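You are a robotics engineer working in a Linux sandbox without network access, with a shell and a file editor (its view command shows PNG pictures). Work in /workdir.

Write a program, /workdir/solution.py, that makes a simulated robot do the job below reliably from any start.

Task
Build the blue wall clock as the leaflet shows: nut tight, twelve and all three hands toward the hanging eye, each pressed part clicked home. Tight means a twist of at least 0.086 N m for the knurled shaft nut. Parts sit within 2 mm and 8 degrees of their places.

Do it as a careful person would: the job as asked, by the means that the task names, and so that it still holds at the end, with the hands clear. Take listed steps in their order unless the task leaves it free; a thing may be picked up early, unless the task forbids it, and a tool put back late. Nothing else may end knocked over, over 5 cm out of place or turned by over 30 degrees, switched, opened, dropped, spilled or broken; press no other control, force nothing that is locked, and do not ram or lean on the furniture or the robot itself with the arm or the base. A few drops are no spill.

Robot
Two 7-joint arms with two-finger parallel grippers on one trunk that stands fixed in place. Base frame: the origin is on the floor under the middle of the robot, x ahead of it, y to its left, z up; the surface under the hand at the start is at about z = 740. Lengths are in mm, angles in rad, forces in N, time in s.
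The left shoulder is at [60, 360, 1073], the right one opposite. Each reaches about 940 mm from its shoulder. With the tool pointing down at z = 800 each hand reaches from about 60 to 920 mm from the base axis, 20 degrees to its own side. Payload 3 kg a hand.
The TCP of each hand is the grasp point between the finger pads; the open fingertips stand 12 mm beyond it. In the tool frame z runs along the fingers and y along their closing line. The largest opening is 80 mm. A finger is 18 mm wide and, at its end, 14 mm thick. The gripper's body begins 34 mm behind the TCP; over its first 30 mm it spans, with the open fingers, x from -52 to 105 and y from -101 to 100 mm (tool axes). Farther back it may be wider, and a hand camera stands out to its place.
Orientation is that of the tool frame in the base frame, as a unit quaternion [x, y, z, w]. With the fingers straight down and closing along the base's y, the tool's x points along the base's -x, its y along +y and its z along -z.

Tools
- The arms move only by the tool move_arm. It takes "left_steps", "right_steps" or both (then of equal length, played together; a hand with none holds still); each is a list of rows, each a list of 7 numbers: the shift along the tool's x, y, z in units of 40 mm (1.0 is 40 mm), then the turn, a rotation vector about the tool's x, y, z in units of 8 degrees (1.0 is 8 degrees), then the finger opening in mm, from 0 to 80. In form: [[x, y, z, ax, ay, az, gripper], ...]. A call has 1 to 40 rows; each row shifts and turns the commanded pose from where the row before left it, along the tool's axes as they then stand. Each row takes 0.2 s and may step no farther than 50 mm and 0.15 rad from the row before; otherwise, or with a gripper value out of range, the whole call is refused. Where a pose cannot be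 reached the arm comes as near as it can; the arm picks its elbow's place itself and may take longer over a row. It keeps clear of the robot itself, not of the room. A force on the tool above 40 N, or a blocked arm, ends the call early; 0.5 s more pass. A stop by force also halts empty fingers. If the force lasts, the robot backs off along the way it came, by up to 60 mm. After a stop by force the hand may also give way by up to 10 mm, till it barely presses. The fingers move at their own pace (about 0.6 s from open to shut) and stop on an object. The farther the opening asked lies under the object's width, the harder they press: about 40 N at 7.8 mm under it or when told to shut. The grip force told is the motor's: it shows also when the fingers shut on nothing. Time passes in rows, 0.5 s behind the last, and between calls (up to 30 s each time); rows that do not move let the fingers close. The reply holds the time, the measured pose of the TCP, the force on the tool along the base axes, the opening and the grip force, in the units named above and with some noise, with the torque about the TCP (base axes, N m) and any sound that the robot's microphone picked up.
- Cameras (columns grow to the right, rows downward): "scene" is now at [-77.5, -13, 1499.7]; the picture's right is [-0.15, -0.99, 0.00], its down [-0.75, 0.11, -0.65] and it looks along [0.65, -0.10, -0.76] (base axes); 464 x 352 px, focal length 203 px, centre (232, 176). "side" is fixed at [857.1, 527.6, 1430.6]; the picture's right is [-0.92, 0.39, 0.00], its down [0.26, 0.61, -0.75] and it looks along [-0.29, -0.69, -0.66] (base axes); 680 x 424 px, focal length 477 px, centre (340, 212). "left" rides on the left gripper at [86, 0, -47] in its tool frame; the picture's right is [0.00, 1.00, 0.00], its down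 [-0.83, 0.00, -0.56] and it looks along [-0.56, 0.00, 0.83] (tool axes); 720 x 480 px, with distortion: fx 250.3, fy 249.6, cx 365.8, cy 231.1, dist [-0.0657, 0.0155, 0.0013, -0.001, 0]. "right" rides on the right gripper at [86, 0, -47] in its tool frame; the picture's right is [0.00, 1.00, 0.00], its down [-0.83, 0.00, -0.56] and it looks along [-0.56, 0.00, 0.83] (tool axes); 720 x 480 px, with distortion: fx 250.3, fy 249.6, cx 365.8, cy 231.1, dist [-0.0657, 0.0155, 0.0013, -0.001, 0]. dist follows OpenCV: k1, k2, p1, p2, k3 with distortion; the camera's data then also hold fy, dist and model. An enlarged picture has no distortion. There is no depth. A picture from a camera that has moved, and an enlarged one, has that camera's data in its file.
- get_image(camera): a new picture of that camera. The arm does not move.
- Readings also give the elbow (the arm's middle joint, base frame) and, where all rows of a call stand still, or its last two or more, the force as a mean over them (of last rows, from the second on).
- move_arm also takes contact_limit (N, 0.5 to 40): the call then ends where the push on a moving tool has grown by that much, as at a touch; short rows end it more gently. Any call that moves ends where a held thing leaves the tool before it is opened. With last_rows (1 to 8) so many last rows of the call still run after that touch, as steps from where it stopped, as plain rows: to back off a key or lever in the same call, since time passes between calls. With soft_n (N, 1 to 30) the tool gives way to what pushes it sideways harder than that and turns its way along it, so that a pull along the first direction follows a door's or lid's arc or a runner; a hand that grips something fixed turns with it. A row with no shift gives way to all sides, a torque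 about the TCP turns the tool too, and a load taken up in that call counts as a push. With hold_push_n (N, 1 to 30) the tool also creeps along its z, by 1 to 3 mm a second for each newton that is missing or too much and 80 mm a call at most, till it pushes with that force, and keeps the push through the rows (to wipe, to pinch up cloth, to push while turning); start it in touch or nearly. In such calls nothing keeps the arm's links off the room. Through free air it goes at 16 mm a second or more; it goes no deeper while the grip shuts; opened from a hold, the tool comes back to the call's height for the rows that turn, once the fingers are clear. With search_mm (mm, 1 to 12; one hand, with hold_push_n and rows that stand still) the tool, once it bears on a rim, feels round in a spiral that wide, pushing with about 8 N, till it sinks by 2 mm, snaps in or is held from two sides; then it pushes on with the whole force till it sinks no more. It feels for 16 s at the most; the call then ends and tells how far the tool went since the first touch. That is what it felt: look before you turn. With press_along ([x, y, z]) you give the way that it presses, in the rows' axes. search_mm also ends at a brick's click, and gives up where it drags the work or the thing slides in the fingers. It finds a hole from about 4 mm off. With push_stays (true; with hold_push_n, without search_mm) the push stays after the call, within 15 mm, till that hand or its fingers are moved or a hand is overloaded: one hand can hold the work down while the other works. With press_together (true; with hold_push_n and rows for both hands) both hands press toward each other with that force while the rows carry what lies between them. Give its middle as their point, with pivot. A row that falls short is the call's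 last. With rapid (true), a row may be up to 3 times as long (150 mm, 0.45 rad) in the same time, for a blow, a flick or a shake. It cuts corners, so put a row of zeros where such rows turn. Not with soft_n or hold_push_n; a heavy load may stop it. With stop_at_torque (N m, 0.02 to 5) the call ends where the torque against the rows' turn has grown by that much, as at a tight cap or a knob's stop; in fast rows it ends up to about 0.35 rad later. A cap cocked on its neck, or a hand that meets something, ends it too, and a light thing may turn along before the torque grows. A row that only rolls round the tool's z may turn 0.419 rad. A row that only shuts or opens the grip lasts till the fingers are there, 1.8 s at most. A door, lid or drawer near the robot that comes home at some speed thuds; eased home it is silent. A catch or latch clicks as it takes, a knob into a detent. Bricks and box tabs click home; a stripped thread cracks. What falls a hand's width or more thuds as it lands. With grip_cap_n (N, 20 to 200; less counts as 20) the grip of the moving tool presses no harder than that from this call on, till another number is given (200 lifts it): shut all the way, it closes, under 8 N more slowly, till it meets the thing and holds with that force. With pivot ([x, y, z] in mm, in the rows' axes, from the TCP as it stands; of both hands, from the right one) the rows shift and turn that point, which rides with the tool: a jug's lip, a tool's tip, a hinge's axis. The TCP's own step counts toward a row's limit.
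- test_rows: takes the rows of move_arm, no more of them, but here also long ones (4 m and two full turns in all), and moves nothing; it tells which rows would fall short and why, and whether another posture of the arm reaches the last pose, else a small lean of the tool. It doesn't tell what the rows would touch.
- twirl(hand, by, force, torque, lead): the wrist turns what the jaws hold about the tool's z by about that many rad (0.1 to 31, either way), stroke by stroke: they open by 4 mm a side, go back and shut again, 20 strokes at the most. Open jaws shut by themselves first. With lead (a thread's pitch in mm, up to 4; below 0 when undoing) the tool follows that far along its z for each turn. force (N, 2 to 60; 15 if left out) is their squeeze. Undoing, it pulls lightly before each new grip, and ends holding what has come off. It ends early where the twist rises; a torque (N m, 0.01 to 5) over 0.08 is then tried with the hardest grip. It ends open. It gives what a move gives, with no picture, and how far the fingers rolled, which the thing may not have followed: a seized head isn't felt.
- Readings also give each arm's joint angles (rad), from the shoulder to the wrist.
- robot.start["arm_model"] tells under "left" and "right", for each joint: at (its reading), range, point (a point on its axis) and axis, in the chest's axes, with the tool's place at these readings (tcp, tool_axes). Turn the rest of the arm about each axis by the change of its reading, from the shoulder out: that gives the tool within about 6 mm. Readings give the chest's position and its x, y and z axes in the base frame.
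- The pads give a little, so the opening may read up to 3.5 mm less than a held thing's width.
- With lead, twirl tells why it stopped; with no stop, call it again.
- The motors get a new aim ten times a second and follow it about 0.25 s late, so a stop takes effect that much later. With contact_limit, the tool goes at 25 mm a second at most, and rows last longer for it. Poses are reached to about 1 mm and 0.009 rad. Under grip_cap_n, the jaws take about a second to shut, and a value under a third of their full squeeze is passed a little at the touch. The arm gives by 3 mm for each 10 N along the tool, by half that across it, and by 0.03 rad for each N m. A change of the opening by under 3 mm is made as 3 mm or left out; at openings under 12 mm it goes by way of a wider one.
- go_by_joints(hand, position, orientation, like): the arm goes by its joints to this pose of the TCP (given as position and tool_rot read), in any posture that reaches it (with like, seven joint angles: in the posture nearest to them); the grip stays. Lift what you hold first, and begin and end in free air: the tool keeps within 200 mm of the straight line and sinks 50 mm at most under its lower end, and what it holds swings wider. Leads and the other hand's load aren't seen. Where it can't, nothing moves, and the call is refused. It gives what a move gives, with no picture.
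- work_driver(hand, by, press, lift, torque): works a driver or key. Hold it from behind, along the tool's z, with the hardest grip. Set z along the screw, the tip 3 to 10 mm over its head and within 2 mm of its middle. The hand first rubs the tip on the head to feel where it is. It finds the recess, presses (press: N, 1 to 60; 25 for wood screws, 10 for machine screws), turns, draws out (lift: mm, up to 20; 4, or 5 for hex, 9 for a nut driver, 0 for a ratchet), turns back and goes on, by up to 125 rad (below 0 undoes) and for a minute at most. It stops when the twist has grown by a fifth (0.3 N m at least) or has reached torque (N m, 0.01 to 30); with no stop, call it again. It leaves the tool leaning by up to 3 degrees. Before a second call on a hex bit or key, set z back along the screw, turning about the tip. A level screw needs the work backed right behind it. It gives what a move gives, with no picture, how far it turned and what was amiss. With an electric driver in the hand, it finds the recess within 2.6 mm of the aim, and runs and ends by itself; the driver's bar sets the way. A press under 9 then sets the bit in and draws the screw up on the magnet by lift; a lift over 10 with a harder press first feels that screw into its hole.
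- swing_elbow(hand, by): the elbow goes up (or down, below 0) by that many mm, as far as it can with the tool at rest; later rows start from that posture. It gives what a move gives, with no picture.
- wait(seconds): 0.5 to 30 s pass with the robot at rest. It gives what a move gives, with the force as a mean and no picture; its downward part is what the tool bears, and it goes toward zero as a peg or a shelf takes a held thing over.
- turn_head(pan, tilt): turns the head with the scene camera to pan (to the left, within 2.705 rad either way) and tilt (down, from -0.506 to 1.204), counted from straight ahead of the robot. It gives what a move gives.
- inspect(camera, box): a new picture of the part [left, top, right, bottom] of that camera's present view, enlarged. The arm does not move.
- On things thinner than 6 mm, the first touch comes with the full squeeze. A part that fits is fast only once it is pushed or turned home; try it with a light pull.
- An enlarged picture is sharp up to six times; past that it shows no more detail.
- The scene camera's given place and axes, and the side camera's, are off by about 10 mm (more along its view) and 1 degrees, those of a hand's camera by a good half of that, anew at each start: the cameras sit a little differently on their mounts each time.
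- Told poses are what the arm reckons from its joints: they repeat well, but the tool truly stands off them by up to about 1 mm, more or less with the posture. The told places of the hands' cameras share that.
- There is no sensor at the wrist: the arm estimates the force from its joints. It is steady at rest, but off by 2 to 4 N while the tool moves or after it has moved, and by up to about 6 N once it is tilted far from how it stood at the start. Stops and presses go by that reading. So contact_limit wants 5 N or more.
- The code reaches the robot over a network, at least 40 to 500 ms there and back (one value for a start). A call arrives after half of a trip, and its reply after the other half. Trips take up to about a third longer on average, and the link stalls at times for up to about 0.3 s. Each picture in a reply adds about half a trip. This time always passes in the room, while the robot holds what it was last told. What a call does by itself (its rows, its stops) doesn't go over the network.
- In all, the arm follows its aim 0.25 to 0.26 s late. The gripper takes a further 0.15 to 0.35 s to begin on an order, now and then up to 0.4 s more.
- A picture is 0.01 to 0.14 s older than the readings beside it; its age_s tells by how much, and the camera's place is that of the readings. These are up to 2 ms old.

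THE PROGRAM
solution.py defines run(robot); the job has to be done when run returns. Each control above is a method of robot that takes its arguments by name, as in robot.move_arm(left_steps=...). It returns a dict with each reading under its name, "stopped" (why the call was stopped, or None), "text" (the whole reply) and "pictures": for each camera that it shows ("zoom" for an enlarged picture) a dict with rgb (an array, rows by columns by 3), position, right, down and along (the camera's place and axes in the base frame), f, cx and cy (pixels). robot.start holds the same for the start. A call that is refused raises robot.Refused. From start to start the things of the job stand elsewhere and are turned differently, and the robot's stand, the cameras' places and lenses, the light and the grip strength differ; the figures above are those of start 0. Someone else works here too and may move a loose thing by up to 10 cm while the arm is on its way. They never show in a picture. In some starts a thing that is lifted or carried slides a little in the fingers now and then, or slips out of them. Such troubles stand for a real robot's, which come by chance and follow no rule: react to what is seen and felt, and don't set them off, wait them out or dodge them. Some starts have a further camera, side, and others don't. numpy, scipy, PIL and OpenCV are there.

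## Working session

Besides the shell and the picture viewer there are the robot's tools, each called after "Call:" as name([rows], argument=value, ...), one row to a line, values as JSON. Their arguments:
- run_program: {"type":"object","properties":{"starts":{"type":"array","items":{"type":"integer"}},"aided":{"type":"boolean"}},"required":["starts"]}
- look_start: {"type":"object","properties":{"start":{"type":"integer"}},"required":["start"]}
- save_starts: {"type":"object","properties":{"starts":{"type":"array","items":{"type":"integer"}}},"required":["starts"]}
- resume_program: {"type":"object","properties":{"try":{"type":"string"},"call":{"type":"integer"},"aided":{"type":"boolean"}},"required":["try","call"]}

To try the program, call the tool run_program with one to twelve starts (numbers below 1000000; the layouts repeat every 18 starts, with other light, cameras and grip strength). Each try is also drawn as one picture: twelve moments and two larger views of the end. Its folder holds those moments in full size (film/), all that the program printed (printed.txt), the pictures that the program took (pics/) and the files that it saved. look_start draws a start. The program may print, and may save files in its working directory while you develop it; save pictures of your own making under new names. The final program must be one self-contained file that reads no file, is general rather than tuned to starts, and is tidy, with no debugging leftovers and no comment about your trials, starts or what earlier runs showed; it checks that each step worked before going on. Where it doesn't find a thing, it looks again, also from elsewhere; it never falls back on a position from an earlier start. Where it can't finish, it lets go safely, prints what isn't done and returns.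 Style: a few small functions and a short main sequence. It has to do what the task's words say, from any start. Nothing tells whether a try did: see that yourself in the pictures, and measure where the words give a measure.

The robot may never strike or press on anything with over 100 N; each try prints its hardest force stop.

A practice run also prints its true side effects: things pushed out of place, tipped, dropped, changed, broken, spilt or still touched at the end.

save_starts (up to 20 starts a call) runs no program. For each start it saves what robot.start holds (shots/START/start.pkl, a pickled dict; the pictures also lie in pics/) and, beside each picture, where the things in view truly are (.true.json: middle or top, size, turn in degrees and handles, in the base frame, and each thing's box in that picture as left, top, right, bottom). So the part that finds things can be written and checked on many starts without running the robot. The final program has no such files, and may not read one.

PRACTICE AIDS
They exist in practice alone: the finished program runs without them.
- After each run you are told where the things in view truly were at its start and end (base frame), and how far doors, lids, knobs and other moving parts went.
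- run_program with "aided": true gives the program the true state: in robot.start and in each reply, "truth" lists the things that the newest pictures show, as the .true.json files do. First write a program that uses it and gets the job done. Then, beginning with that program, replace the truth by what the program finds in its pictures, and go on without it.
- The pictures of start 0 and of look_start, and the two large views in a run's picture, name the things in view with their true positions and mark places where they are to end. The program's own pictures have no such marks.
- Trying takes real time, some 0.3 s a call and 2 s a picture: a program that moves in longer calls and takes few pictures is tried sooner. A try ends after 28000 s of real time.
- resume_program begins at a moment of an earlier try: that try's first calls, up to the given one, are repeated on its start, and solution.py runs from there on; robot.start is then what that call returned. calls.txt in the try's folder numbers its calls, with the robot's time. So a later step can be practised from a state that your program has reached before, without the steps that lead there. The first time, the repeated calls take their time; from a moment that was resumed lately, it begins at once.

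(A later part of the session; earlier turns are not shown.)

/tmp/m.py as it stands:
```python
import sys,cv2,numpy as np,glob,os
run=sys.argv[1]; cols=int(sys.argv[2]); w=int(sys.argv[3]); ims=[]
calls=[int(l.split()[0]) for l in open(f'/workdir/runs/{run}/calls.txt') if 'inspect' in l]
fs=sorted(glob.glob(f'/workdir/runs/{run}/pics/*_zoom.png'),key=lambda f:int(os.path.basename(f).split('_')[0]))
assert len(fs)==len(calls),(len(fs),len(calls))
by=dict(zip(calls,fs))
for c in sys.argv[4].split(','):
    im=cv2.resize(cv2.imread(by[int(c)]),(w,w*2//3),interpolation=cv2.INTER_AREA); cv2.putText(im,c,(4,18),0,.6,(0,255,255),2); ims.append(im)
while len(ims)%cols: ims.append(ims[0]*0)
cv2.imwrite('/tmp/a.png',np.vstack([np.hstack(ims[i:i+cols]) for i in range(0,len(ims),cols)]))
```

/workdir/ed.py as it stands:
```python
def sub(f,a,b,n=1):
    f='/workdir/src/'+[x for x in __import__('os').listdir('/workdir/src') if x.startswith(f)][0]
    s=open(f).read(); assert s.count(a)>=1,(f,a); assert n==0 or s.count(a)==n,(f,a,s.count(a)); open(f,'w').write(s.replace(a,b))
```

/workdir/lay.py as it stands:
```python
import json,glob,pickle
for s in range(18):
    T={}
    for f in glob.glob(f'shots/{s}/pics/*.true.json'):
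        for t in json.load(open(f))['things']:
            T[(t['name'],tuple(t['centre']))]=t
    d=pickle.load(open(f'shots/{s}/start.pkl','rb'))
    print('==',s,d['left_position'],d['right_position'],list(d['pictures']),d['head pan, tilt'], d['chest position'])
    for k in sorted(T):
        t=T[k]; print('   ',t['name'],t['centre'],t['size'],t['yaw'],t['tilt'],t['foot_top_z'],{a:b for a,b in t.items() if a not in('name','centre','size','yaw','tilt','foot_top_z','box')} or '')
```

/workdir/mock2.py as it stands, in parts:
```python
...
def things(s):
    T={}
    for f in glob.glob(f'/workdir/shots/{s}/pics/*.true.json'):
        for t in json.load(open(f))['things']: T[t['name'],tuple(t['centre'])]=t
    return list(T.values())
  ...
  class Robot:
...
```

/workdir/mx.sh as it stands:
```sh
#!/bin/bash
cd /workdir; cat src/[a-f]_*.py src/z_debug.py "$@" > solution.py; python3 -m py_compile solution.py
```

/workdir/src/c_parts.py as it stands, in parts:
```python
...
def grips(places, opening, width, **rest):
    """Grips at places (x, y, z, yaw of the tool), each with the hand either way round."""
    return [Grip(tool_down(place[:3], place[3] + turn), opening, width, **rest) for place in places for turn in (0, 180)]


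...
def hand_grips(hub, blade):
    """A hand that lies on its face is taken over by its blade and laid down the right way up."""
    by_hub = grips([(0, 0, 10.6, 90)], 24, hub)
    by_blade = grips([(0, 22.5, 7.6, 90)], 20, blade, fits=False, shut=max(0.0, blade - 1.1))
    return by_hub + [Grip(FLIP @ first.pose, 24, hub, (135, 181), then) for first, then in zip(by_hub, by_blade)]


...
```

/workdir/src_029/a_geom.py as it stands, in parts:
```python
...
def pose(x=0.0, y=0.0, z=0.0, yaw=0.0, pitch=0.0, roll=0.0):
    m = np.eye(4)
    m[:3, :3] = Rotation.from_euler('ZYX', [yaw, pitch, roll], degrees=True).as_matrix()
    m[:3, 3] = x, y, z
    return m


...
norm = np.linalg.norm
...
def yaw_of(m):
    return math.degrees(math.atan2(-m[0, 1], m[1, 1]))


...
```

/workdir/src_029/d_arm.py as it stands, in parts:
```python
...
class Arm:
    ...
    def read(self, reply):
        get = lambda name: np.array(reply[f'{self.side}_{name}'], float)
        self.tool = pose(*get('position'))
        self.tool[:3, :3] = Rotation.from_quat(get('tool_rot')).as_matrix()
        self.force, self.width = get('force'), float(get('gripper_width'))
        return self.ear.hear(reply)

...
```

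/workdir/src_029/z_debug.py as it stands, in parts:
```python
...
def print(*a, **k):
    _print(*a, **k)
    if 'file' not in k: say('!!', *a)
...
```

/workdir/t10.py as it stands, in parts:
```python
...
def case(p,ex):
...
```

```bash
cd /workdir; cat > /tmp/e.py <<'EOF'
from ed import sub
sub('c_p', '''def hand_grips(hub, blade):
    """A hand that lies on its face is taken over by its blade and laid down the right way up."""
    by_hub = grips([(0, 0, 10.6, 90)], 24, hub)
''', '''def hand_grips(height, hub, blade):
    """A hand that lies on its face is taken over by its blade and laid down the right way up."""
    by_hub = grips([(0, 0, height, 90)], 24, hub)
''')
sub('c_p', 'hand_grips(10.4, 6.9)', 'hand_grips(10.0, 10.4, 6.9)')
sub('c_p', 'hand_grips(8.9, 5.1)', 'hand_grips(10.3, 8.9, 5.1)')
sub('c_p', 'hand_grips(7.4, 0.6)', 'hand_grips(10.5, 7.4, 0.6)')
EOF
python3 /tmp/e.py; cat mock2.py; python3 lay.py 2>/dev/null | cut -c1-230 | head -24
```

```text
"""kinematic dry run with perfect sight"""
import sys, pickle, json, glob, time
from lib import *
NAMES={'case':('wooden clock case',-13.5),'movement':('quartz clock movement',-5),'battery':('clock battery',0),'rubber':('rubber shaft washer',0),'dial':('blue dial pan',0),'brass':('brass shaft washer',0),'nut':('knurled shaft nut',0),'stud':('hour stud',0),'short':('short clock hand',-15),'long':('long clock hand',-23.5),'sweep':('sweep hand',-19),'bezel':('glazed clock bezel',0)}
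def things(s):
    T={}
    for f in glob.glob(f'/workdir/shots/{s}/pics/*.true.json'):
        for t in json.load(open(f))['things']: T[t['name'],tuple(t['centre'])]=t
    return list(T.values())
def true_poses(T,part):
    n,dy=NAMES[part.name.split()[0]]
    return [pose(*t['centre'][:2],t['centre'][2] if part.rolls else TABLE+part.rest,t['yaw'])@pose(y=dy) for t in T if t['name']==n]
if __name__=='__main__':
  import lib
  G=lib.__dict__
  class Robot:
    class Refused(Exception): pass
    def __init__(s,k):
        s.start=pickle.load(open(f'/workdir/shots/{k}/start.pkl','rb')); s.r={a:b for a,b in s.start.items() if a!='pictures'}; s.r.update(text='',stopped=None); s.t=0; s.n=0; s.span=0; s.w=0; s.tw=[0,0]
    def move_arm(s,**kw):
        s.t+=.7; s.n+=1
        for h in('left','right'):
            rows=kw.get(h+'_steps',[]); assert len(rows)<=40
            for row in rows:
                json.dumps(row); assert norm(row[:3])<=1.25 and (norm(row[3:6])*8<=8.59 or not any(row[:5]) and row[5]<3) and 0<=row[6]<=80,row
                q=Rot.from_quat(s.r[h+'_tool_rot']); s.r[h+'_position']=np.array(s.r[h+'_position'])+q.apply(np.array(row[:3])*40)
                s.r[h+'_tool_rot']=(q*Rot.from_rotvec(np.radians(np.array(row[3:6])*8))).as_quat(); s.r[h+'_gripper_width']=row[6] or s.w; s.t+=.2
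                s.span=max(s.span,norm(s.r[h+'_position'][:2]-[60,360 if h=='left' else -360]))
        return dict(s.r,text='heard: snap' if 'search_mm' in kw or 'contact_limit' in kw else '')
  for k in [int(a) for a in sys.argv[1:]] or range(18):
    BB=[None]; bi=G.setdefault('_bi',Bench.__init__); Bench.__init__=lambda s,r:(BB.__setitem__(0,s),bi(s,r))[1]
    T=things(k); R=Robot(k); out=[]; spin=[0]
    def seek(arm,part,near,free=lambda p:1):
        part.view=None
        arm.travel(arm.near(tool_down((*near[:2], TABLE + 270), 0) @ pose(pitch=15), 640))
        return [m for m in true_poses(T,part) if free(m)][0]
    def see(arm,part,guess,within,turn=5,variants=0,depth=0,side=2):
        assert not(part.name in('case','movement') and BB[0].dial.inside),part.name
        if turn==40: spin[0]+=1; guess=guess@pose(yaw=35 if spin[0]<31 else -10)
        return raised(guess,2-depth if depth else 0),1,(type('V',(),dict(eye=(arm.tool@arm.mount)[:3,3])),None)
    g0=G.setdefault('_grab',G['grab']); d0=G.setdefault('_dn',G['draw_nearer'])
    def grab(b,p,plan,*a): R.w=plan.grip.width; out.append(f'{p.name[:3]}{plan.arm.side[0].upper()}{plan.cost:.0f}'); g0(b,p,plan,*a)
    def dn(b,s): out.append(f'DRAG{s[:2,3].astype(int).tolist()}'); d0(b,s)
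    G.update(wood_near=lambda *a:np.zeros((0,3)),clutter=lambda *a:0,seek=seek,see=see,see_in_hand=lambda *a:None,fit=lambda s,m,*a:(m,1),reconcile=lambda p,s,ms:ms[1],locate=lambda s,m,*a,**k:(m,1),grab=grab,draw_nearer=dn); Arm.calibrate=lambda s:True
    st=G.setdefault('_stay',Arm.stay)
    def stay(self,sec,**kw):
        if 'search_mm' in kw: self.lift(-13 if R.w==16.3 else -3)
        st(self,sec,**kw)
    Arm.stay=stay
    t0=time.time(); G['run'](R); print(k,f'{R.t:.0f}s {R.n} calls span {R.span:.0f} cpu {time.time()-t0:.0f}',' '.join(out))
== 0 [511.8, 132.4, 1026.6] [496.3, -311.3, 1067.9] ['scene', 'right', 'left', 'side'] [-0.148, 0.859] [-0.0, 0.2, 1073.3]
    blue dial pan [715.0, 158.0, 760.0] [128.0, 128.0, 28.0] -83.0 0 [746.0, 774.0] 
    brass shaft washer [561.0, 116.0, 760.0] [19.0, 19.0, 1.0] -90.0 0 [759.0, 760.0] 
    clock battery [458.0, 83.0, 747.0] [50.0, 14.0, 14.0] -90.0 0 [740.0, 754.0] 
    glazed clock bezel [724.0, -310.0, 747.0] [166.0, 134.0, 14.0] -89.0 0 [740.0, 755.0] 
    hour stud [510.0, -129.0, 761.0] [11.0, 11.0, 11.0] -79.0 0 [756.0, 767.0] 
    hour stud [519.0, -172.0, 761.0] [11.0, 11.0, 11.0] -79.0 0 [756.0, 767.0] 
    hour stud [554.0, -120.0, 761.0] [11.0, 11.0, 11.0] -79.0 0 [756.0, 767.0] 
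    hour stud [562.0, -164.0, 761.0] [11.0, 11.0, 11.0] -79.0 0 [756.0, 767.0] 
    knurled shaft nut [561.0, 61.0, 762.0] [17.0, 17.0, 6.0] -90.0 0 [759.0, 764.0] 
    long clock hand [563.0, -274.0, 760.0] [10.0, 57.0, 3.0] -79.0 0 [759.0, 762.0] 
    quartz clock movement [579.0, -30.0, 759.0] [56.0, 66.0, 37.0] 17.0 0 [740.0, 777.0] 
    rubber shaft washer [560.0, 171.0, 760.0] [21.0, 21.0, 2.0] -90.0 0 [759.0, 761.0] 
    short clock hand [544.0, -221.0, 760.0] [11.0, 41.0, 3.0] -79.0 0 [759.0, 762.0] 
    sweep hand [571.0, -328.0, 761.0] [9.0, 70.0, 4.0] -79.0 0 [759.0, 763.0] 
    washer board [560.0, 161.0, 750.0] [260.0, 100.0, 21.0] -90.0 0 [740.0, 761.0] 
    wooden clock case [750.0, -16.0, 751.0] [136.0, 163.0, 23.0] -106.0 0 [740.0, 763.0] 
== 1 [599.0, 279.3, 1010.4] [651.4, -204.8, 1019.2] ['scene', 'right', 'left', 'side'] [0.075, 0.873] [-0.1, 0.0, 1072.9]
    blue dial pan [636.0, 198.0, 760.0] [128.0, 128.0, 28.0] -78.0 0 [746.0, 774.0] 
    brass shaft washer [466.0, 167.0, 760.0] [19.0, 19.0, 1.0] -88.0 0 [759.0, 760.0] 
    clock battery [416.0, 348.0, 754.0] [50.0, 14.0, 14.0] 90.0 18 [739.0, 769.0] 
    dial rest [636.0, 198.0, 746.0] [72.0, 72.0, 12.0] -78.0 0 [740.0, 752.0] 
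    glazed clock bezel [649.0, -227.0, 747.0] [166.0, 134.0, 14.0] 120.0 0 [740.0, 755.0] 
    hour stud [450.0, -88.0, 761.0] [11.0, 11.0, 11.0] -95.0 0 [756.0, 767.0] 
```

```bash
cd /workdir; ./mx.sh; python3 - <<'EOF'
s=open('/workdir/mock2.py').read()
s=s.replace("for k in [int(a) for a in sys.argv[1:]] or range(18):","for seed in range(int(sys.argv[1]),int(sys.argv[2])):\n    k=seed%18; rnd=np.random.default_rng(seed)")
s=s.replace("T=things(k); R=Robot(k)","T=jumble(things(k),rnd); R=Robot(k)")
s=s.replace("if __name__","""def jumble(T,rnd):
    T=[dict(t) for t in T]; all_=rnd.uniform(-15,15,2)*(1,3)
    for t in T:
        c=np.array(t['centre'],float); c[:2]+=all_
        if t['name'] in ('wooden clock case','glazed clock bezel','quartz clock movement','clock battery','blue dial pan'):
            y=rnd.uniform(-180,180) if 'dial' not in t['name'] else t['yaw']+rnd.uniform(-30,30)
            if 'case' in t['name']: c[:2]+=(pose(yaw=t['yaw'])@pose(y=-13.5))[:2,3]+(pose(yaw=y)@pose(y=13.5))[:2,3]
            t['yaw']=y; c[:2]+=rnd.uniform(-12,12,2)
        t['centre']=c.tolist()
    return T
if __name__""",1)
s=s.replace("print(k,f'{R.t:.0f}s","print('SEED',seed,k,'case',BB[0].case.source[:2,3].round(),round(yaw_of(BB[0].case.source)),'moved %.0f'%norm((BB[0].case.pose-BB[0].case.source)[:2,3]),f'{R.t:.0f}s")
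open('/workdir/mock4.py','w').write(s)
EOF
(timeout 550 python3 -u mock4.py 0 150 > /tmp/m4a.txt 2>&1 & timeout 550 python3 -u mock4.py 150 300 > /tmp/m4b.txt 2>&1; wait); cat /tmp/m4?.txt | grep -c "is built"; cat /tmp/m4?.txt | grep -c SEED; cat /tmp/m4?.txt | grep -v "is built" | grep -v "^SEED" | cut -c1-100 | sort | uniq -c; cat /tmp/m4?.txt | grep -E "[LR][0-9]{4,}" | cut -c1-260 | head -30
```

```text
209
210
      1                     ~~~~~~~~^^^
      1            ~~~~~~~~~~~~~~~~~~~~~~~~~~~~~~~~~~~~~~~~~~^^^
      1     return [m for m in true_poses(T,part) if free(m)][0]
      1     t0=time.time(); G['run'](R); print('SEED',seed,k,'case',BB[0].case.source[:2,3].round(),round(ya
      1   File "/workdir/mock4.py", line 47, in seek
      1   File "/workdir/mock4.py", line 61, in <module>
      1   File "<string>", line 218, in survey
      1   File "<string>", line 392, in run
      1 IndexError: list index out of range
      1 Traceback (most recent call last):
```

```bash
cd /workdir; rm -rf src_030; cp -r src src_030; cp /tmp/m.py pm.py; ./mx.sh
```

```text
(no output)
```

Call:
run_program(starts=[712,713,714,715,716,717,718,719,720,721,730,731])

```text
start 712: the program ran to its end; ended at 1203 s after 785 calls; force stops 0; side effects: none; picture: runs/030_start712/film.png
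truly, at the start (base frame, mm): wooden clock case middle [799.0, 24.0, 751.0], turned -91.0 degrees; rubber shaft washer middle [606.0, 294.0, 760.0], turned -105.0 degrees; blue dial pan middle [804.0, 201.0, 760.0], turned -119.0 degrees; brass shaft washer middle [592.0, 241.0, 760.0], turned -105.0 degrees; quartz clock movement middle [637.0, -2.0, 759.0], turned 165.0 degrees; clock battery middle [553.0, 271.0, 756.0], turned -83.0 degrees; knurled shaft nut middle [577.0, 188.0, 762.0], turned -105.0 degrees; hour stud middle [590.0, -81.0, 761.0], turned -91.0 degrees; hour stud middle [546.0, -80.0, 761.0], turned -91.0 degrees; hour stud middle [590.0, -125.0, 761.0], turned -91.0 degrees; hour stud middle [546.0, -124.0, 761.0], turned -91.0 degrees; short clock hand middle [560.0, -177.0, 760.0], turned -91.0 degrees; long clock hand middle [568.0, -233.0, 760.0], turned -91.0 degrees; sweep hand middle [563.0, -288.0, 761.0], turned -91.0 degrees; glazed clock bezel middle [792.0, -224.0, 747.0], turned -46.0 degrees; washer board middle [604.0, 285.0, 750.0], turned -105.0 degrees
truly, at the end (base frame, mm): wooden clock case middle [694.0, 71.0, 751.0], turned -90.0 degrees; rubber shaft washer middle [680.0, 70.0, 763.0], turned -135.0 degrees; blue dial pan middle [680.0, 70.0, 772.0], turned -90.0 degrees; brass shaft washer middle [680.0, 71.0, 766.0], turned -122.0 degrees; quartz clock movement middle [685.0, 71.0, 764.0], turned -90.0 degrees; clock battery middle [661.0, 71.0, 754.0], turned -91.0 degrees; knurled shaft nut middle [680.0, 71.0, 769.0], turned -150.0 degrees; hour stud middle [629.0, 70.0, 766.0], turned -45.0 degrees; hour stud middle [680.0, 121.0, 766.0], turned -135.0 degrees; hour stud middle [680.0, 19.0, 766.0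], turned -135.0 degrees; hour stud middle [731.0, 70.0, 766.0], turned -46.0 degrees; short clock hand middle [695.0, 71.0, 775.0], turned -91.0 degrees; long clock hand middle [704.0, 71.0, 778.0], turned -89.0 degrees; sweep hand middle [700.0, 71.0, 782.0], turned -89.0 degrees; glazed clock bezel middle [680.0, 70.0, 782.0], turned 90.0 degrees; damaged dark wheel middle [670.0, -470.0, 787.0], turned -90.0 degrees
movement: it is not where it was
dial: it has left the fingers
The clock is built.

start 713: the program ran to its end; ended at 1533 s after 1106 calls; force stops 14, the hardest at 44 N; side effects: none; picture: runs/030_start713/film.png
truly, at the start (base frame, mm): wooden clock case middle [765.0, 64.0, 751.0], turned -86.0 degrees; rubber shaft washer middle [547.0, 230.0, 760.0], turned -80.0 degrees; blue dial pan middle [761.0, 248.0, 760.0], turned -94.0 degrees; brass shaft washer middle [556.0, 176.0, 760.0], turned -80.0 degrees; quartz clock movement middle [543.0, -3.0, 759.0], turned -135.0 degrees; clock battery middle [595.0, 170.0, 756.0], turned -90.0 degrees; knurled shaft nut middle [566.0, 122.0, 762.0], turned -80.0 degrees; hour stud middle [569.0, -92.0, 761.0], turned -87.0 degrees; hour stud middle [526.0, -95.0, 761.0], turned -87.0 degrees; hour stud middle [572.0, -136.0, 761.0], turned -87.0 degrees; hour stud middle [528.0, -139.0, 761.0], turned -87.0 degrees; short clock hand middle [545.0, -191.0, 760.0], turned -87.0 degrees; long clock hand middle [557.0, -245.0, 760.0], turned -87.0 degrees; sweep hand middle [556.0, -300.0, 761.0], turned -87.0 degrees; glazed clock bezel middle [736.0, -150.0, 747.0], turned -41.0 degrees; hands board middle [553.0, -205.0, 750.0], turned -87.0 degrees
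truly, at the end (base frame, mm): wooden clock case middle [707.0, 72.0, 751.0], turned -84.0 degrees; rubber shaft washer middle [693.0, 70.0, 763.0], turned -92.0 degrees; blue dial pan middle [693.0, 70.0, 772.0], turned -84.0 degrees; brass shaft washer middle [693.0, 70.0, 766.0], turned -90.0 degrees; quartz clock movement middle [698.0, 71.0, 764.0], turned -84.0 degrees; clock battery middle [674.0, 68.0, 754.0], turned -84.0 degrees; knurled shaft nut middle [693.0, 70.0, 769.0], turned -102.0 degrees; hour stud middle [642.0, 65.0, 766.0], turned -36.0 degrees; hour stud middle [688.0, 121.0, 766.0], turned -126.0 degrees; hour stud middle [698.0, 20.0, 766.0], turned -127.0 degrees; hour stud middle [744.0, 75.0, 766.0], turned -35.0 degrees; short clock hand middle [708.0, 71.0, 775.0], turned -85.0 degrees; long clock hand middle [717.0, 72.0, 778.0], turned -84.0 degrees; sweep hand middle [713.0, 72.0, 782.0], turned -85.0 degrees; glazed clock bezel middle [693.0, 70.0, 782.0], turned 95.0 degrees; damaged dark wheel middle [620.0, -470.0, 787.0], turned -90.0 degrees
sweep hand: it has not clicked
sweep hand: it has not clicked
sweep hand: it has not clicked
sweep hand: it has not clicked
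sweep hand: it has not clicked
sweep hand: it has not clicked
The clock is built.

start 714: the program ran to its end; ended at 826 s after 712 calls; force stops 0; side effects: none; picture: runs/030_start714/film.png
truly, at the start (base frame, mm): wooden clock case middle [607.0, 100.0, 751.0], turned -76.0 degrees; rubber shaft washer middle [418.0, 299.0, 760.0], turned -88.0 degrees; blue dial pan middle [610.0, 314.0, 760.0], turned -72.0 degrees; brass shaft washer middle [421.0, 244.0, 760.0], turned -88.0 degrees; quartz clock movement middle [412.0, 58.0, 759.0], turned -92.0 degrees; clock battery middle [374.0, 274.0, 756.0], turned 109.0 degrees; knurled shaft nut middle [423.0, 189.0, 762.0], turned -88.0 degrees; hour stud middle [392.0, -21.0, 761.0], turned -90.0 degrees; hour stud middle [348.0, -21.0, 761.0], turned -90.0 degrees; hour stud middle [392.0, -65.0, 761.0], turned -90.0 degrees; hour stud middle [348.0, -65.0, 761.0], turned -90.0 degrees; short clock hand middle [362.0, -118.0, 760.0], turned -90.0 degrees; long clock hand middle [371.0, -173.0, 760.0], turned -90.0 degrees; sweep hand middle [367.0, -228.0, 761.0], turned -90.0 degrees; glazed clock bezel middle [522.0, -114.0, 747.0], turned -94.0 degrees; washer board middle [419.0, 289.0, 750.0], turned -88.0 degrees
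truly, at the end (base frame, mm): wooden clock case middle [603.0, 101.0, 751.0], turned -82.0 degrees; rubber shaft washer middle [590.0, 100.0, 763.0], turned -109.0 degrees; blue dial pan middle [590.0, 100.0, 772.0], turned -82.0 degrees; brass shaft washer middle [590.0, 100.0, 766.0], turned -107.0 degrees; quartz clock movement middle [595.0, 100.0, 764.0], turned -81.0 degrees; clock battery middle [571.0, 97.0, 755.0], turned -82.0 degrees; knurled shaft nut middle [590.0, 99.0, 769.0], turned -126.0 degrees; hour stud middle [540.0, 92.0, 766.0], turned -32.0 degrees; hour stud middle [583.0, 150.0, 766.0], turned -114.0 degrees; hour stud middle [598.0, 49.0, 766.0], turned -127.0 degrees; hour stud middle [641.0, 107.0, 766.0], turned -25.0 degrees; short clock hand middle [605.0, 102.0, 775.0], turned -82.0 degrees; long clock hand middle [613.0, 103.0, 778.0], turned -81.0 degrees; sweep hand middle [610.0, 102.0, 782.0], turned -82.0 degrees; glazed clock bezel middle [590.0, 100.0, 782.0], turned -82.0 degrees; knurled pillar nut middle [535.0, -523.0, 827.0], turned -90.0 degrees
The clock is built.

start 715: the program ran to its end; ended at 1014 s after 695 calls; force stops 1, the hardest at 43 N; side effects: none; picture: runs/030_start715/film.png
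truly, at the start (base frame, mm): wooden clock case middle [749.0, 116.0, 751.0], turned -98.0 degrees; rubber shaft washer middle [556.0, 346.0, 760.0], turned -93.0 degrees; blue dial pan middle [750.0, 366.0, 760.0], turned -101.0 degrees; brass shaft washer middle [553.0, 291.0, 760.0], turned -93.0 degrees; quartz clock movement middle [584.0, 134.0, 759.0], turned -107.0 degrees; clock battery middle [601.0, 507.0, 747.0], turned -140.0 degrees; knurled shaft nut middle [551.0, 236.0, 762.0], turned -93.0 degrees; hour stud middle [596.0, 44.0, 761.0], turned -102.0 degrees; hour stud middle [553.0, 53.0, 761.0], turned -102.0 degrees; hour stud middle [587.0, 1.0, 761.0], turned -102.0 degrees; hour stud middle [544.0, 10.0, 761.0], turned -102.0 degrees; short clock hand middle [547.0, -45.0, 760.0], turned -102.0 degrees; long clock hand middle [544.0, -100.0, 760.0], turned -102.0 degrees; sweep hand middle [529.0, -153.0, 761.0], turned -102.0 degrees; glazed clock bezel middle [738.0, -78.0, 747.0], turned 75.0 degrees; hands board middle [551.0, -61.0, 750.0], turned -102.0 degrees
truly, at the end (base frame, mm): wooden clock case middle [747.0, 116.0, 751.0], turned -98.0 degrees; rubber shaft washer middle [733.0, 118.0, 763.0], turned -109.0 degrees; blue dial pan middle [733.0, 118.0, 772.0], turned -98.0 degrees; brass shaft washer middle [733.0, 118.0, 766.0], turned -104.0 degrees; quartz clock movement middle [738.0, 117.0, 764.0], turned -98.0 degrees; clock battery middle [715.0, 121.0, 754.0], turned -97.0 degrees; knurled shaft nut middle [733.0, 118.0, 769.0], turned -125.0 degrees; hour stud middle [683.0, 125.0, 766.0], turned -84.0 degrees; hour stud middle [740.0, 169.0, 766.0], turned -171.0 degrees; hour stud middle [726.0, 68.0, 766.0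], turned -172.0 degrees; hour stud middle [784.0, 111.0, 766.0], turned -81.0 degrees; short clock hand middle [748.0, 116.0, 775.0], turned -97.0 degrees; long clock hand middle [757.0, 115.0, 778.0], turned -99.0 degrees; sweep hand middle [753.0, 115.0, 782.0], turned -99.0 degrees; glazed clock bezel middle [733.0, 118.0, 782.0], turned 82.0 degrees; knurled pillar nut middle [685.0, -473.0, 827.0], turned -90.0 degrees
The clock is built.

start 716: the program ran to its end; ended at 1002 s after 734 calls; force stops 1, the hardest at 44 N; side effects: none; picture: runs/030_start716/film.png
truly, at the start (base frame, mm): wooden clock case middle [726.0, 147.0, 751.0], turned -80.0 degrees; rubber shaft washer middle [538.0, 376.0, 760.0], turned -83.0 degrees; blue dial pan middle [719.0, 362.0, 760.0], turned -82.0 degrees; brass shaft washer middle [545.0, 322.0, 760.0], turned -83.0 degrees; quartz clock movement middle [568.0, 159.0, 759.0], turned 147.0 degrees; clock battery middle [604.0, 460.0, 747.0], turned -176.0 degrees; knurled shaft nut middle [552.0, 267.0, 762.0], turned -83.0 degrees; hour stud middle [561.0, 25.0, 761.0], turned -95.0 degrees; hour stud middle [518.0, 29.0, 761.0], turned -95.0 degrees; hour stud middle [558.0, -19.0, 761.0], turned -95.0 degrees; hour stud middle [514.0, -15.0, 761.0], turned -95.0 degrees; short clock hand middle [524.0, -69.0, 760.0], turned -95.0 degrees; long clock hand middle [529.0, -125.0, 760.0], turned -95.0 degrees; sweep hand middle [521.0, -179.0, 761.0], turned -95.0 degrees; glazed clock bezel middle [763.0, -111.0, 747.0], turned 162.0 degrees; hands board middle [530.0, -85.0, 750.0], turned -95.0 degrees
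truly, at the end (base frame, mm): wooden clock case middle [685.0, 135.0, 751.0], turned -76.0 degrees; rubber shaft washer middle [672.0, 132.0, 763.0], turned -92.0 degrees; blue dial pan middle [672.0, 132.0, 772.0], turned -76.0 degrees; brass shaft washer middle [672.0, 131.0, 766.0], turned -100.0 degrees; quartz clock movement middle [676.0, 133.0, 764.0], turned -76.0 degrees; clock battery middle [653.0, 127.0, 754.0], turned -76.0 degrees; knurled shaft nut middle [671.0, 131.0, 769.0], turned -93.0 degrees; hour stud middle [622.0, 119.0, 766.0], turned -50.0 degrees; hour stud middle [659.0, 181.0, 766.0], turned -136.0 degrees; hour stud middle [684.0, 82.0, 766.0], turned -141.0 degrees; hour stud middle [721.0, 144.0, 766.0], turned -43.0 degrees; short clock hand middle [686.0, 135.0, 775.0], turned -76.0 degrees; long clock hand middle [694.0, 138.0, 778.0], turned -75.0 degrees; sweep hand middle [691.0, 136.0, 782.0], turned -76.0 degrees; glazed clock bezel middle [672.0, 132.0, 782.0], turned -76.0 degrees; knurled pillar nut middle [685.0, -473.0, 827.0], turned -90.0 degrees
bezel: it lies otherwise than thought
The clock is built.

start 717: the program ran to its end; ended at 993 s after 697 calls; force stops 1, the hardest at 40 N; side effects: none; picture: runs/030_start717/film.png
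truly, at the start (base frame, mm): wooden clock case middle [639.0, -44.0, 751.0], turned -88.0 degrees; rubber shaft washer middle [458.0, 231.0, 760.0], turned -91.0 degrees; blue dial pan middle [605.0, 179.0, 760.0], turned -83.0 degrees; brass shaft washer middle [457.0, 176.0, 760.0], turned -91.0 degrees; quartz clock movement middle [430.0, -7.0, 759.0], turned -138.0 degrees; clock battery middle [559.0, 321.0, 747.0], turned 39.0 degrees; knurled shaft nut middle [456.0, 121.0, 762.0], turned -91.0 degrees; hour stud middle [469.0, -115.0, 761.0], turned -82.0 degrees; hour stud middle [426.0, -121.0, 761.0], turned -82.0 degrees; hour stud middle [476.0, -158.0, 761.0], turned -82.0 degrees; hour stud middle [432.0, -164.0, 761.0], turned -82.0 degrees; short clock hand middle [454.0, -215.0, 760.0], turned -82.0 degrees; long clock hand middle [470.0, -268.0, 760.0], turned -82.0 degrees; sweep hand middle [475.0, -323.0, 761.0], turned -82.0 degrees; glazed clock bezel middle [730.0, -268.0, 747.0], turned 84.0 degrees; dial rest middle [605.0, 179.0, 746.0], turned -83.0 degrees
truly, at the end (base frame, mm): wooden clock case middle [633.0, -34.0, 751.0], turned -85.0 degrees; rubber shaft washer middle [619.0, -35.0, 763.0], turned -117.0 degrees; blue dial pan middle [619.0, -35.0, 772.0], turned -85.0 degrees; brass shaft washer middle [619.0, -35.0, 766.0], turned -103.0 degrees; quartz clock movement middle [624.0, -34.0, 764.0], turned -85.0 degrees; clock battery middle [601.0, -37.0, 754.0], turned -85.0 degrees; knurled shaft nut middle [619.0, -35.0, 769.0], turned -134.0 degrees; hour stud middle [569.0, -39.0, 766.0], turned -106.0 degrees; hour stud middle [615.0, 16.0, 766.0], turned -10.0 degrees; hour stud middle [624.0, -86.0, 766.0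], turned 25.0 degrees; hour stud middle [670.0, -30.0, 766.0], turned 12.0 degrees; short clock hand middle [634.0, -34.0, 775.0], turned -86.0 degrees; long clock hand middle [643.0, -32.0, 778.0], turned -84.0 degrees; sweep hand middle [639.0, -33.0, 782.0], turned -84.0 degrees; glazed clock bezel middle [619.0, -35.0, 782.0], turned 95.0 degrees; knurled pillar nut middle [585.0, -573.0, 827.0], turned -90.0 degrees
stud at 3: it is not where it was
The clock is built.

start 718: the program ran to its end; ended at 1191 s after 741 calls; force stops 1, the hardest at 41 N; side effects: none; picture: runs/030_start718/film.png
truly, at the start (base frame, mm): wooden clock case middle [563.0, 166.0, 751.0], turned 93.0 degrees; rubber shaft washer middle [410.0, 324.0, 760.0], turned -90.0 degrees; blue dial pan middle [566.0, 345.0, 760.0], turned -97.0 degrees; brass shaft washer middle [410.0, 269.0, 760.0], turned -90.0 degrees; quartz clock movement middle [403.0, 84.0, 759.0], turned -87.0 degrees; clock battery middle [332.0, 238.0, 747.0], turned 108.0 degrees; knurled shaft nut middle [410.0, 214.0, 762.0], turned -90.0 degrees; hour stud middle [416.0, -2.0, 761.0], turned -94.0 degrees; hour stud middle [413.0, -46.0, 761.0], turned -94.0 degrees; short clock hand middle [380.0, -97.0, 760.0], turned -94.0 degrees; long clock hand middle [385.0, -153.0, 760.0], turned -94.0 degrees; sweep hand middle [378.0, -207.0, 761.0], turned -94.0 degrees; glazed clock bezel middle [600.0, -56.0, 747.0], turned 110.0 degrees; washer board middle [410.0, 314.0, 750.0], turned -90.0 degrees; long diver strap middle [475.0, 619.0, 761.0], turned -90.0 degrees; knurled diver bezel middle [615.0, 619.0, 763.0], turned -90.0 degrees
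truly, at the end (base frame, mm): wooden clock case middle [552.0, 170.0, 751.0], turned 91.0 degrees; rubber shaft washer middle [566.0, 170.0, 763.0], turned -120.0 degrees; blue dial pan middle [566.0, 170.0, 772.0], turned 91.0 degrees; brass shaft washer middle [565.0, 170.0, 766.0], turned -107.0 degrees; quartz clock movement middle [561.0, 170.0, 764.0], turned 91.0 degrees; clock battery middle [585.0, 170.0, 755.0], turned 91.0 degrees; knurled shaft nut middle [566.0, 170.0, 769.0], turned -119.0 degrees; hour stud middle [566.0, 119.0, 766.0], turned -140.0 degrees; hour stud middle [617.0, 170.0, 766.0], turned -49.0 degrees; hour stud middle [565.0, 221.0, 766.0], turned -142.0 degrees; hour stud middle [515.0, 170.0, 766.0], turned -33.0 degrees; short clock hand middle [551.0, 170.0, 775.0], turned 90.0 degrees; long clock hand middle [542.0, 170.0, 778.0], turned 91.0 degrees; sweep hand middle [546.0, 170.0, 782.0], turned 90.0 degrees; glazed clock bezel middle [566.0, 170.0, 782.0], turned 90.0 degrees; knurled pillar nut middle [535.0, -473.0, 827.0], turned -90.0 degrees
battery: it is not where it was
sweep hand: it is not seen in its seat
The clock is built.

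start 719: the program ran to its end; ended at 1031 s after 644 calls; force stops 0; side effects: none; picture: runs/030_start719/film.png
truly, at the start (base frame, mm): wooden clock case middle [741.0, 108.0, 751.0], turned -89.0 degrees; rubber shaft washer middle [543.0, 352.0, 760.0], turned -98.0 degrees; blue dial pan middle [725.0, 303.0, 760.0], turned -99.0 degrees; brass shaft washer middle [535.0, 297.0, 760.0], turned -98.0 degrees; quartz clock movement middle [562.0, 145.0, 759.0], turned 38.0 degrees; clock battery middle [482.0, 390.0, 753.0], turned -10.0 degrees; knurled shaft nut middle [528.0, 243.0, 762.0], turned -98.0 degrees; hour stud middle [597.0, 52.0, 761.0], turned -87.0 degrees; hour stud middle [553.0, 49.0, 761.0], turned -87.0 degrees; hour stud middle [599.0, 8.0, 761.0], turned -87.0 degrees; hour stud middle [555.0, 5.0, 761.0], turned -87.0 degrees; short clock hand middle [573.0, -47.0, 760.0], turned -87.0 degrees; long clock hand middle [585.0, -101.0, 760.0], turned -87.0 degrees; sweep hand middle [584.0, -156.0, 761.0], turned -87.0 degrees; glazed clock bezel middle [758.0, -148.0, 747.0], turned -169.0 degrees; washer board middle [542.0, 342.0, 750.0], turned -98.0 degrees
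truly, at the end (base frame, mm): wooden clock case middle [748.0, 112.0, 751.0], turned -97.0 degrees; rubber shaft washer middle [734.0, 113.0, 763.0], turned -119.0 degrees; blue dial pan middle [734.0, 113.0, 772.0], turned -97.0 degrees; brass shaft washer middle [734.0, 114.0, 766.0], turned -107.0 degrees; quartz clock movement middle [739.0, 113.0, 764.0], turned -97.0 degrees; clock battery middle [715.0, 116.0, 755.0], turned -96.0 degrees; knurled shaft nut middle [734.0, 113.0, 769.0], turned -139.0 degrees; hour stud middle [684.0, 119.0, 766.0], turned -61.0 degrees; hour stud middle [740.0, 164.0, 766.0], turned -153.0 degrees; hour stud middle [728.0, 63.0, 766.0], turned -148.0 degrees; hour stud middle [785.0, 107.0, 766.0], turned -63.0 degrees; short clock hand middle [749.0, 112.0, 775.0], turned -96.0 degrees; long clock hand middle [758.0, 111.0, 778.0], turned -96.0 degrees; sweep hand middle [754.0, 112.0, 782.0], turned -95.0 degrees; glazed clock bezel middle [734.0, 113.0, 782.0], turned -97.0 degrees; knurled pillar nut middle [685.0, -473.0, 827.0], turned -90.0 degrees
The clock is built.

start 720: the program ran to its end; ended at 812 s after 708 calls; force stops 0; side effects: none; picture: runs/030_start720/film.png
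truly, at the start (base frame, mm): wooden clock case middle [750.0, -17.0, 751.0], turned -106.0 degrees; rubber shaft washer middle [560.0, 171.0, 760.0], turned -90.0 degrees; blue dial pan middle [715.0, 158.0, 760.0], turned -83.0 degrees; brass shaft washer middle [561.0, 116.0, 760.0], turned -90.0 degrees; quartz clock movement middle [579.0, -30.0, 759.0], turned 17.0 degrees; clock battery middle [458.0, 83.0, 747.0], turned -90.0 degrees; knurled shaft nut middle [561.0, 61.0, 762.0], turned -90.0 degrees; hour stud middle [554.0, -121.0, 761.0], turned -79.0 degrees; hour stud middle [510.0, -129.0, 761.0], turned -79.0 degrees; hour stud middle [562.0, -164.0, 761.0], turned -79.0 degrees; hour stud middle [519.0, -172.0, 761.0], turned -79.0 degrees; short clock hand middle [544.0, -222.0, 760.0], turned -79.0 degrees; long clock hand middle [563.0, -274.0, 760.0], turned -79.0 degrees; sweep hand middle [571.0, -328.0, 761.0], turned -79.0 degrees; glazed clock bezel middle [723.0, -310.0, 747.0], turned -89.0 degrees; hands board middle [554.0, -235.0, 750.0], turned -79.0 degrees
truly, at the end (base frame, mm): wooden clock case middle [705.0, -23.0, 751.0], turned -114.0 degrees; rubber shaft washer middle [693.0, -18.0, 763.0], turned -114.0 degrees; blue dial pan middle [692.0, -17.0, 772.0], turned -114.0 degrees; brass shaft washer middle [693.0, -17.0, 766.0], turned -114.0 degrees; quartz clock movement middle [697.0, -19.0, 764.0], turned -114.0 degrees; clock battery middle [675.0, -10.0, 755.0], turned -113.0 degrees; knurled shaft nut middle [693.0, -17.0, 769.0], turned -145.0 degrees; hour stud middle [646.0, 3.0, 766.0], turned -132.0 degrees; hour stud middle [672.0, -64.0, 766.0], turned -41.0 degrees; hour stud middle [712.0, 30.0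, 766.0], turned -24.0 degrees; hour stud middle [739.0, -38.0, 766.0], turned -118.0 degrees; short clock hand middle [706.0, -23.0, 775.0], turned -113.0 degrees; long clock hand middle [714.0, -27.0, 778.0], turned -114.0 degrees; sweep hand middle [711.0, -25.0, 782.0], turned -112.0 degrees; glazed clock bezel middle [692.0, -17.0, 782.0], turned -114.0 degrees; damaged dark wheel middle [620.0, -520.0, 787.0], turned -90.0 degrees
The clock is built.

start 721: the program ran to its end; ended at 1025 s after 681 calls; force stops 0; side effects: none; picture: runs/030_start721/film.png
truly, at the start (base frame, mm): wooden clock case middle [644.0, 10.0, 751.0], turned -83.0 degrees; rubber shaft washer middle [464.0, 222.0, 760.0], turned -88.0 degrees; blue dial pan middle [636.0, 198.0, 760.0], turned -78.0 degrees; brass shaft washer middle [466.0, 167.0, 760.0], turned -88.0 degrees; quartz clock movement middle [478.0, 29.0, 759.0], turned -87.0 degrees; clock battery middle [416.0, 348.0, 754.0], turned 90.0 degrees; knurled shaft nut middle [468.0, 112.0, 762.0], turned -88.0 degrees; hour stud middle [498.0, -48.0, 761.0], turned -95.0 degrees; hour stud middle [454.0, -44.0, 761.0], turned -95.0 degrees; hour stud middle [494.0, -92.0, 761.0], turned -95.0 degrees; hour stud middle [450.0, -88.0, 761.0], turned -95.0 degrees; short clock hand middle [460.0, -142.0, 760.0], turned -95.0 degrees; long clock hand middle [464.0, -198.0, 760.0], turned -95.0 degrees; sweep hand middle [456.0, -252.0, 761.0], turned -95.0 degrees; glazed clock bezel middle [649.0, -227.0, 747.0], turned 120.0 degrees; dial rest middle [636.0, 198.0, 746.0], turned -78.0 degrees
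truly, at the end (base frame, mm): wooden clock case middle [643.0, 10.0, 751.0], turned -84.0 degrees; rubber shaft washer middle [629.0, 8.0, 763.0], turned -111.0 degrees; blue dial pan middle [629.0, 8.0, 772.0], turned -84.0 degrees; brass shaft washer middle [629.0, 8.0, 766.0], turned -101.0 degrees; quartz clock movement middle [634.0, 9.0, 764.0], turned -83.0 degrees; clock battery middle [610.0, 6.0, 754.0], turned -84.0 degrees; knurled shaft nut middle [629.0, 8.0, 769.0], turned -126.0 degrees; hour stud middle [578.0, 3.0, 766.0], turned -43.0 degrees; hour stud middle [635.0, -42.0, 766.0], turned -135.0 degrees; hour stud middle [623.0, 59.0, 766.0], turned -134.0 degrees; hour stud middle [680.0, 14.0, 766.0], turned -44.0 degrees; short clock hand middle [644.0, 10.0, 775.0], turned -83.0 degrees; long clock hand middle [652.0, 11.0, 778.0], turned -83.0 degrees; sweep hand middle [649.0, 11.0, 782.0], turned -84.0 degrees; glazed clock bezel middle [629.0, 8.0, 782.0], turned -84.0 degrees; knurled pillar nut middle [585.0, -573.0, 827.0], turned -90.0 degrees
The clock is built.

start 730: the program ran to its end; ended at 922 s after 708 calls; force stops 0; side effects: none; picture: runs/030_start730/film.png
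truly, at the start (base frame, mm): wooden clock case middle [799.0, 23.0, 751.0], turned -91.0 degrees; rubber shaft washer middle [606.0, 294.0, 760.0], turned -105.0 degrees; blue dial pan middle [804.0, 201.0, 760.0], turned -119.0 degrees; brass shaft washer middle [592.0, 241.0, 760.0], turned -105.0 degrees; quartz clock movement middle [637.0, -2.0, 759.0], turned 165.0 degrees; clock battery middle [553.0, 270.0, 756.0], turned -83.0 degrees; knurled shaft nut middle [577.0, 188.0, 762.0], turned -105.0 degrees; hour stud middle [590.0, -81.0, 761.0], turned -91.0 degrees; hour stud middle [546.0, -80.0, 761.0], turned -91.0 degrees; hour stud middle [590.0, -125.0, 761.0], turned -91.0 degrees; hour stud middle [546.0, -124.0, 761.0], turned -91.0 degrees; short clock hand middle [560.0, -178.0, 760.0], turned -91.0 degrees; long clock hand middle [568.0, -233.0, 760.0], turned -91.0 degrees; sweep hand middle [563.0, -288.0, 761.0], turned -91.0 degrees; glazed clock bezel middle [792.0, -224.0, 747.0], turned -46.0 degrees; hands board middle [567.0, -193.0, 750.0], turned -91.0 degrees
truly, at the end (base frame, mm): wooden clock case middle [719.0, 61.0, 751.0], turned -90.0 degrees; rubber shaft washer middle [705.0, 60.0, 763.0], turned -134.0 degrees; blue dial pan middle [705.0, 61.0, 772.0], turned -90.0 degrees; brass shaft washer middle [705.0, 61.0, 766.0], turned -121.0 degrees; quartz clock movement middle [710.0, 61.0, 764.0], turned -90.0 degrees; clock battery middle [686.0, 61.0, 754.0], turned -90.0 degrees; knurled shaft nut middle [705.0, 61.0, 769.0], turned -161.0 degrees; hour stud middle [654.0, 60.0, 766.0], turned -46.0 degrees; hour stud middle [705.0, 112.0, 766.0], turned -136.0 degrees; hour stud middle [706.0, 10.0, 766.0],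 turned -135.0 degrees; hour stud middle [756.0, 61.0, 766.0], turned -45.0 degrees; short clock hand middle [720.0, 61.0, 775.0], turned -90.0 degrees; long clock hand middle [729.0, 61.0, 778.0], turned -90.0 degrees; sweep hand middle [725.0, 61.0, 782.0], turned -90.0 degrees; glazed clock bezel middle [705.0, 61.0, 782.0], turned 90.0 degrees; damaged dark wheel middle [670.0, -470.0, 787.0], turned -90.0 degrees
The clock is built.

start 731: the program ran to its end; ended at 1066 s after 771 calls; force stops 0; side effects: none; picture: runs/030_start731/film.png
truly, at the start (base frame, mm): wooden clock case middle [765.0, 64.0, 751.0], turned -86.0 degrees; rubber shaft washer middle [547.0, 230.0, 760.0], turned -80.0 degrees; blue dial pan middle [761.0, 248.0, 760.0], turned -94.0 degrees; brass shaft washer middle [556.0, 176.0, 760.0], turned -80.0 degrees; quartz clock movement middle [543.0, -3.0, 759.0], turned -135.0 degrees; clock battery middle [595.0, 170.0, 756.0], turned -90.0 degrees; knurled shaft nut middle [566.0, 122.0, 762.0], turned -80.0 degrees; hour stud middle [569.0, -92.0, 761.0], turned -87.0 degrees; hour stud middle [526.0, -95.0, 761.0], turned -87.0 degrees; hour stud middle [572.0, -136.0, 761.0], turned -87.0 degrees; hour stud middle [528.0, -139.0, 761.0], turned -87.0 degrees; short clock hand middle [545.0, -191.0, 760.0], turned -87.0 degrees; long clock hand middle [557.0, -245.0, 760.0], turned -87.0 degrees; sweep hand middle [556.0, -300.0, 761.0], turned -87.0 degrees; glazed clock bezel middle [736.0, -150.0, 747.0], turned -41.0 degrees; hands board middle [553.0, -205.0, 750.0], turned -87.0 degrees
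truly, at the end (base frame, mm): wooden clock case middle [704.0, 61.0, 751.0], turned -80.0 degrees; rubber shaft washer middle [690.0, 59.0, 763.0], turned -85.0 degrees; blue dial pan middle [691.0, 59.0, 772.0], turned -80.0 degrees; brass shaft washer middle [690.0, 59.0, 766.0], turned -95.0 degrees; quartz clock movement middle [695.0, 60.0, 764.0], turned -80.0 degrees; clock battery middle [672.0, 56.0, 755.0], turned -81.0 degrees; knurled shaft nut middle [690.0, 59.0, 769.0], turned -109.0 degrees; hour stud middle [640.0, 50.0, 766.0], turned -32.0 degrees; hour stud middle [699.0, 9.0, 766.0], turned -122.0 degrees; hour stud middle [682.0, 109.0, 766.0], turned -116.0 degrees; hour stud middle [741.0, 67.0, 766.0], turned -32.0 degrees; short clock hand middle [705.0, 61.0, 775.0], turned -80.0 degrees; long clock hand middle [714.0, 63.0, 778.0], turned -81.0 degrees; sweep hand middle [710.0, 63.0, 782.0], turned -80.0 degrees; glazed clock bezel middle [691.0, 59.0, 782.0], turned 100.0 degrees; damaged dark wheel middle [620.0, -470.0, 787.0], turned -90.0 degrees
The clock is built.
```

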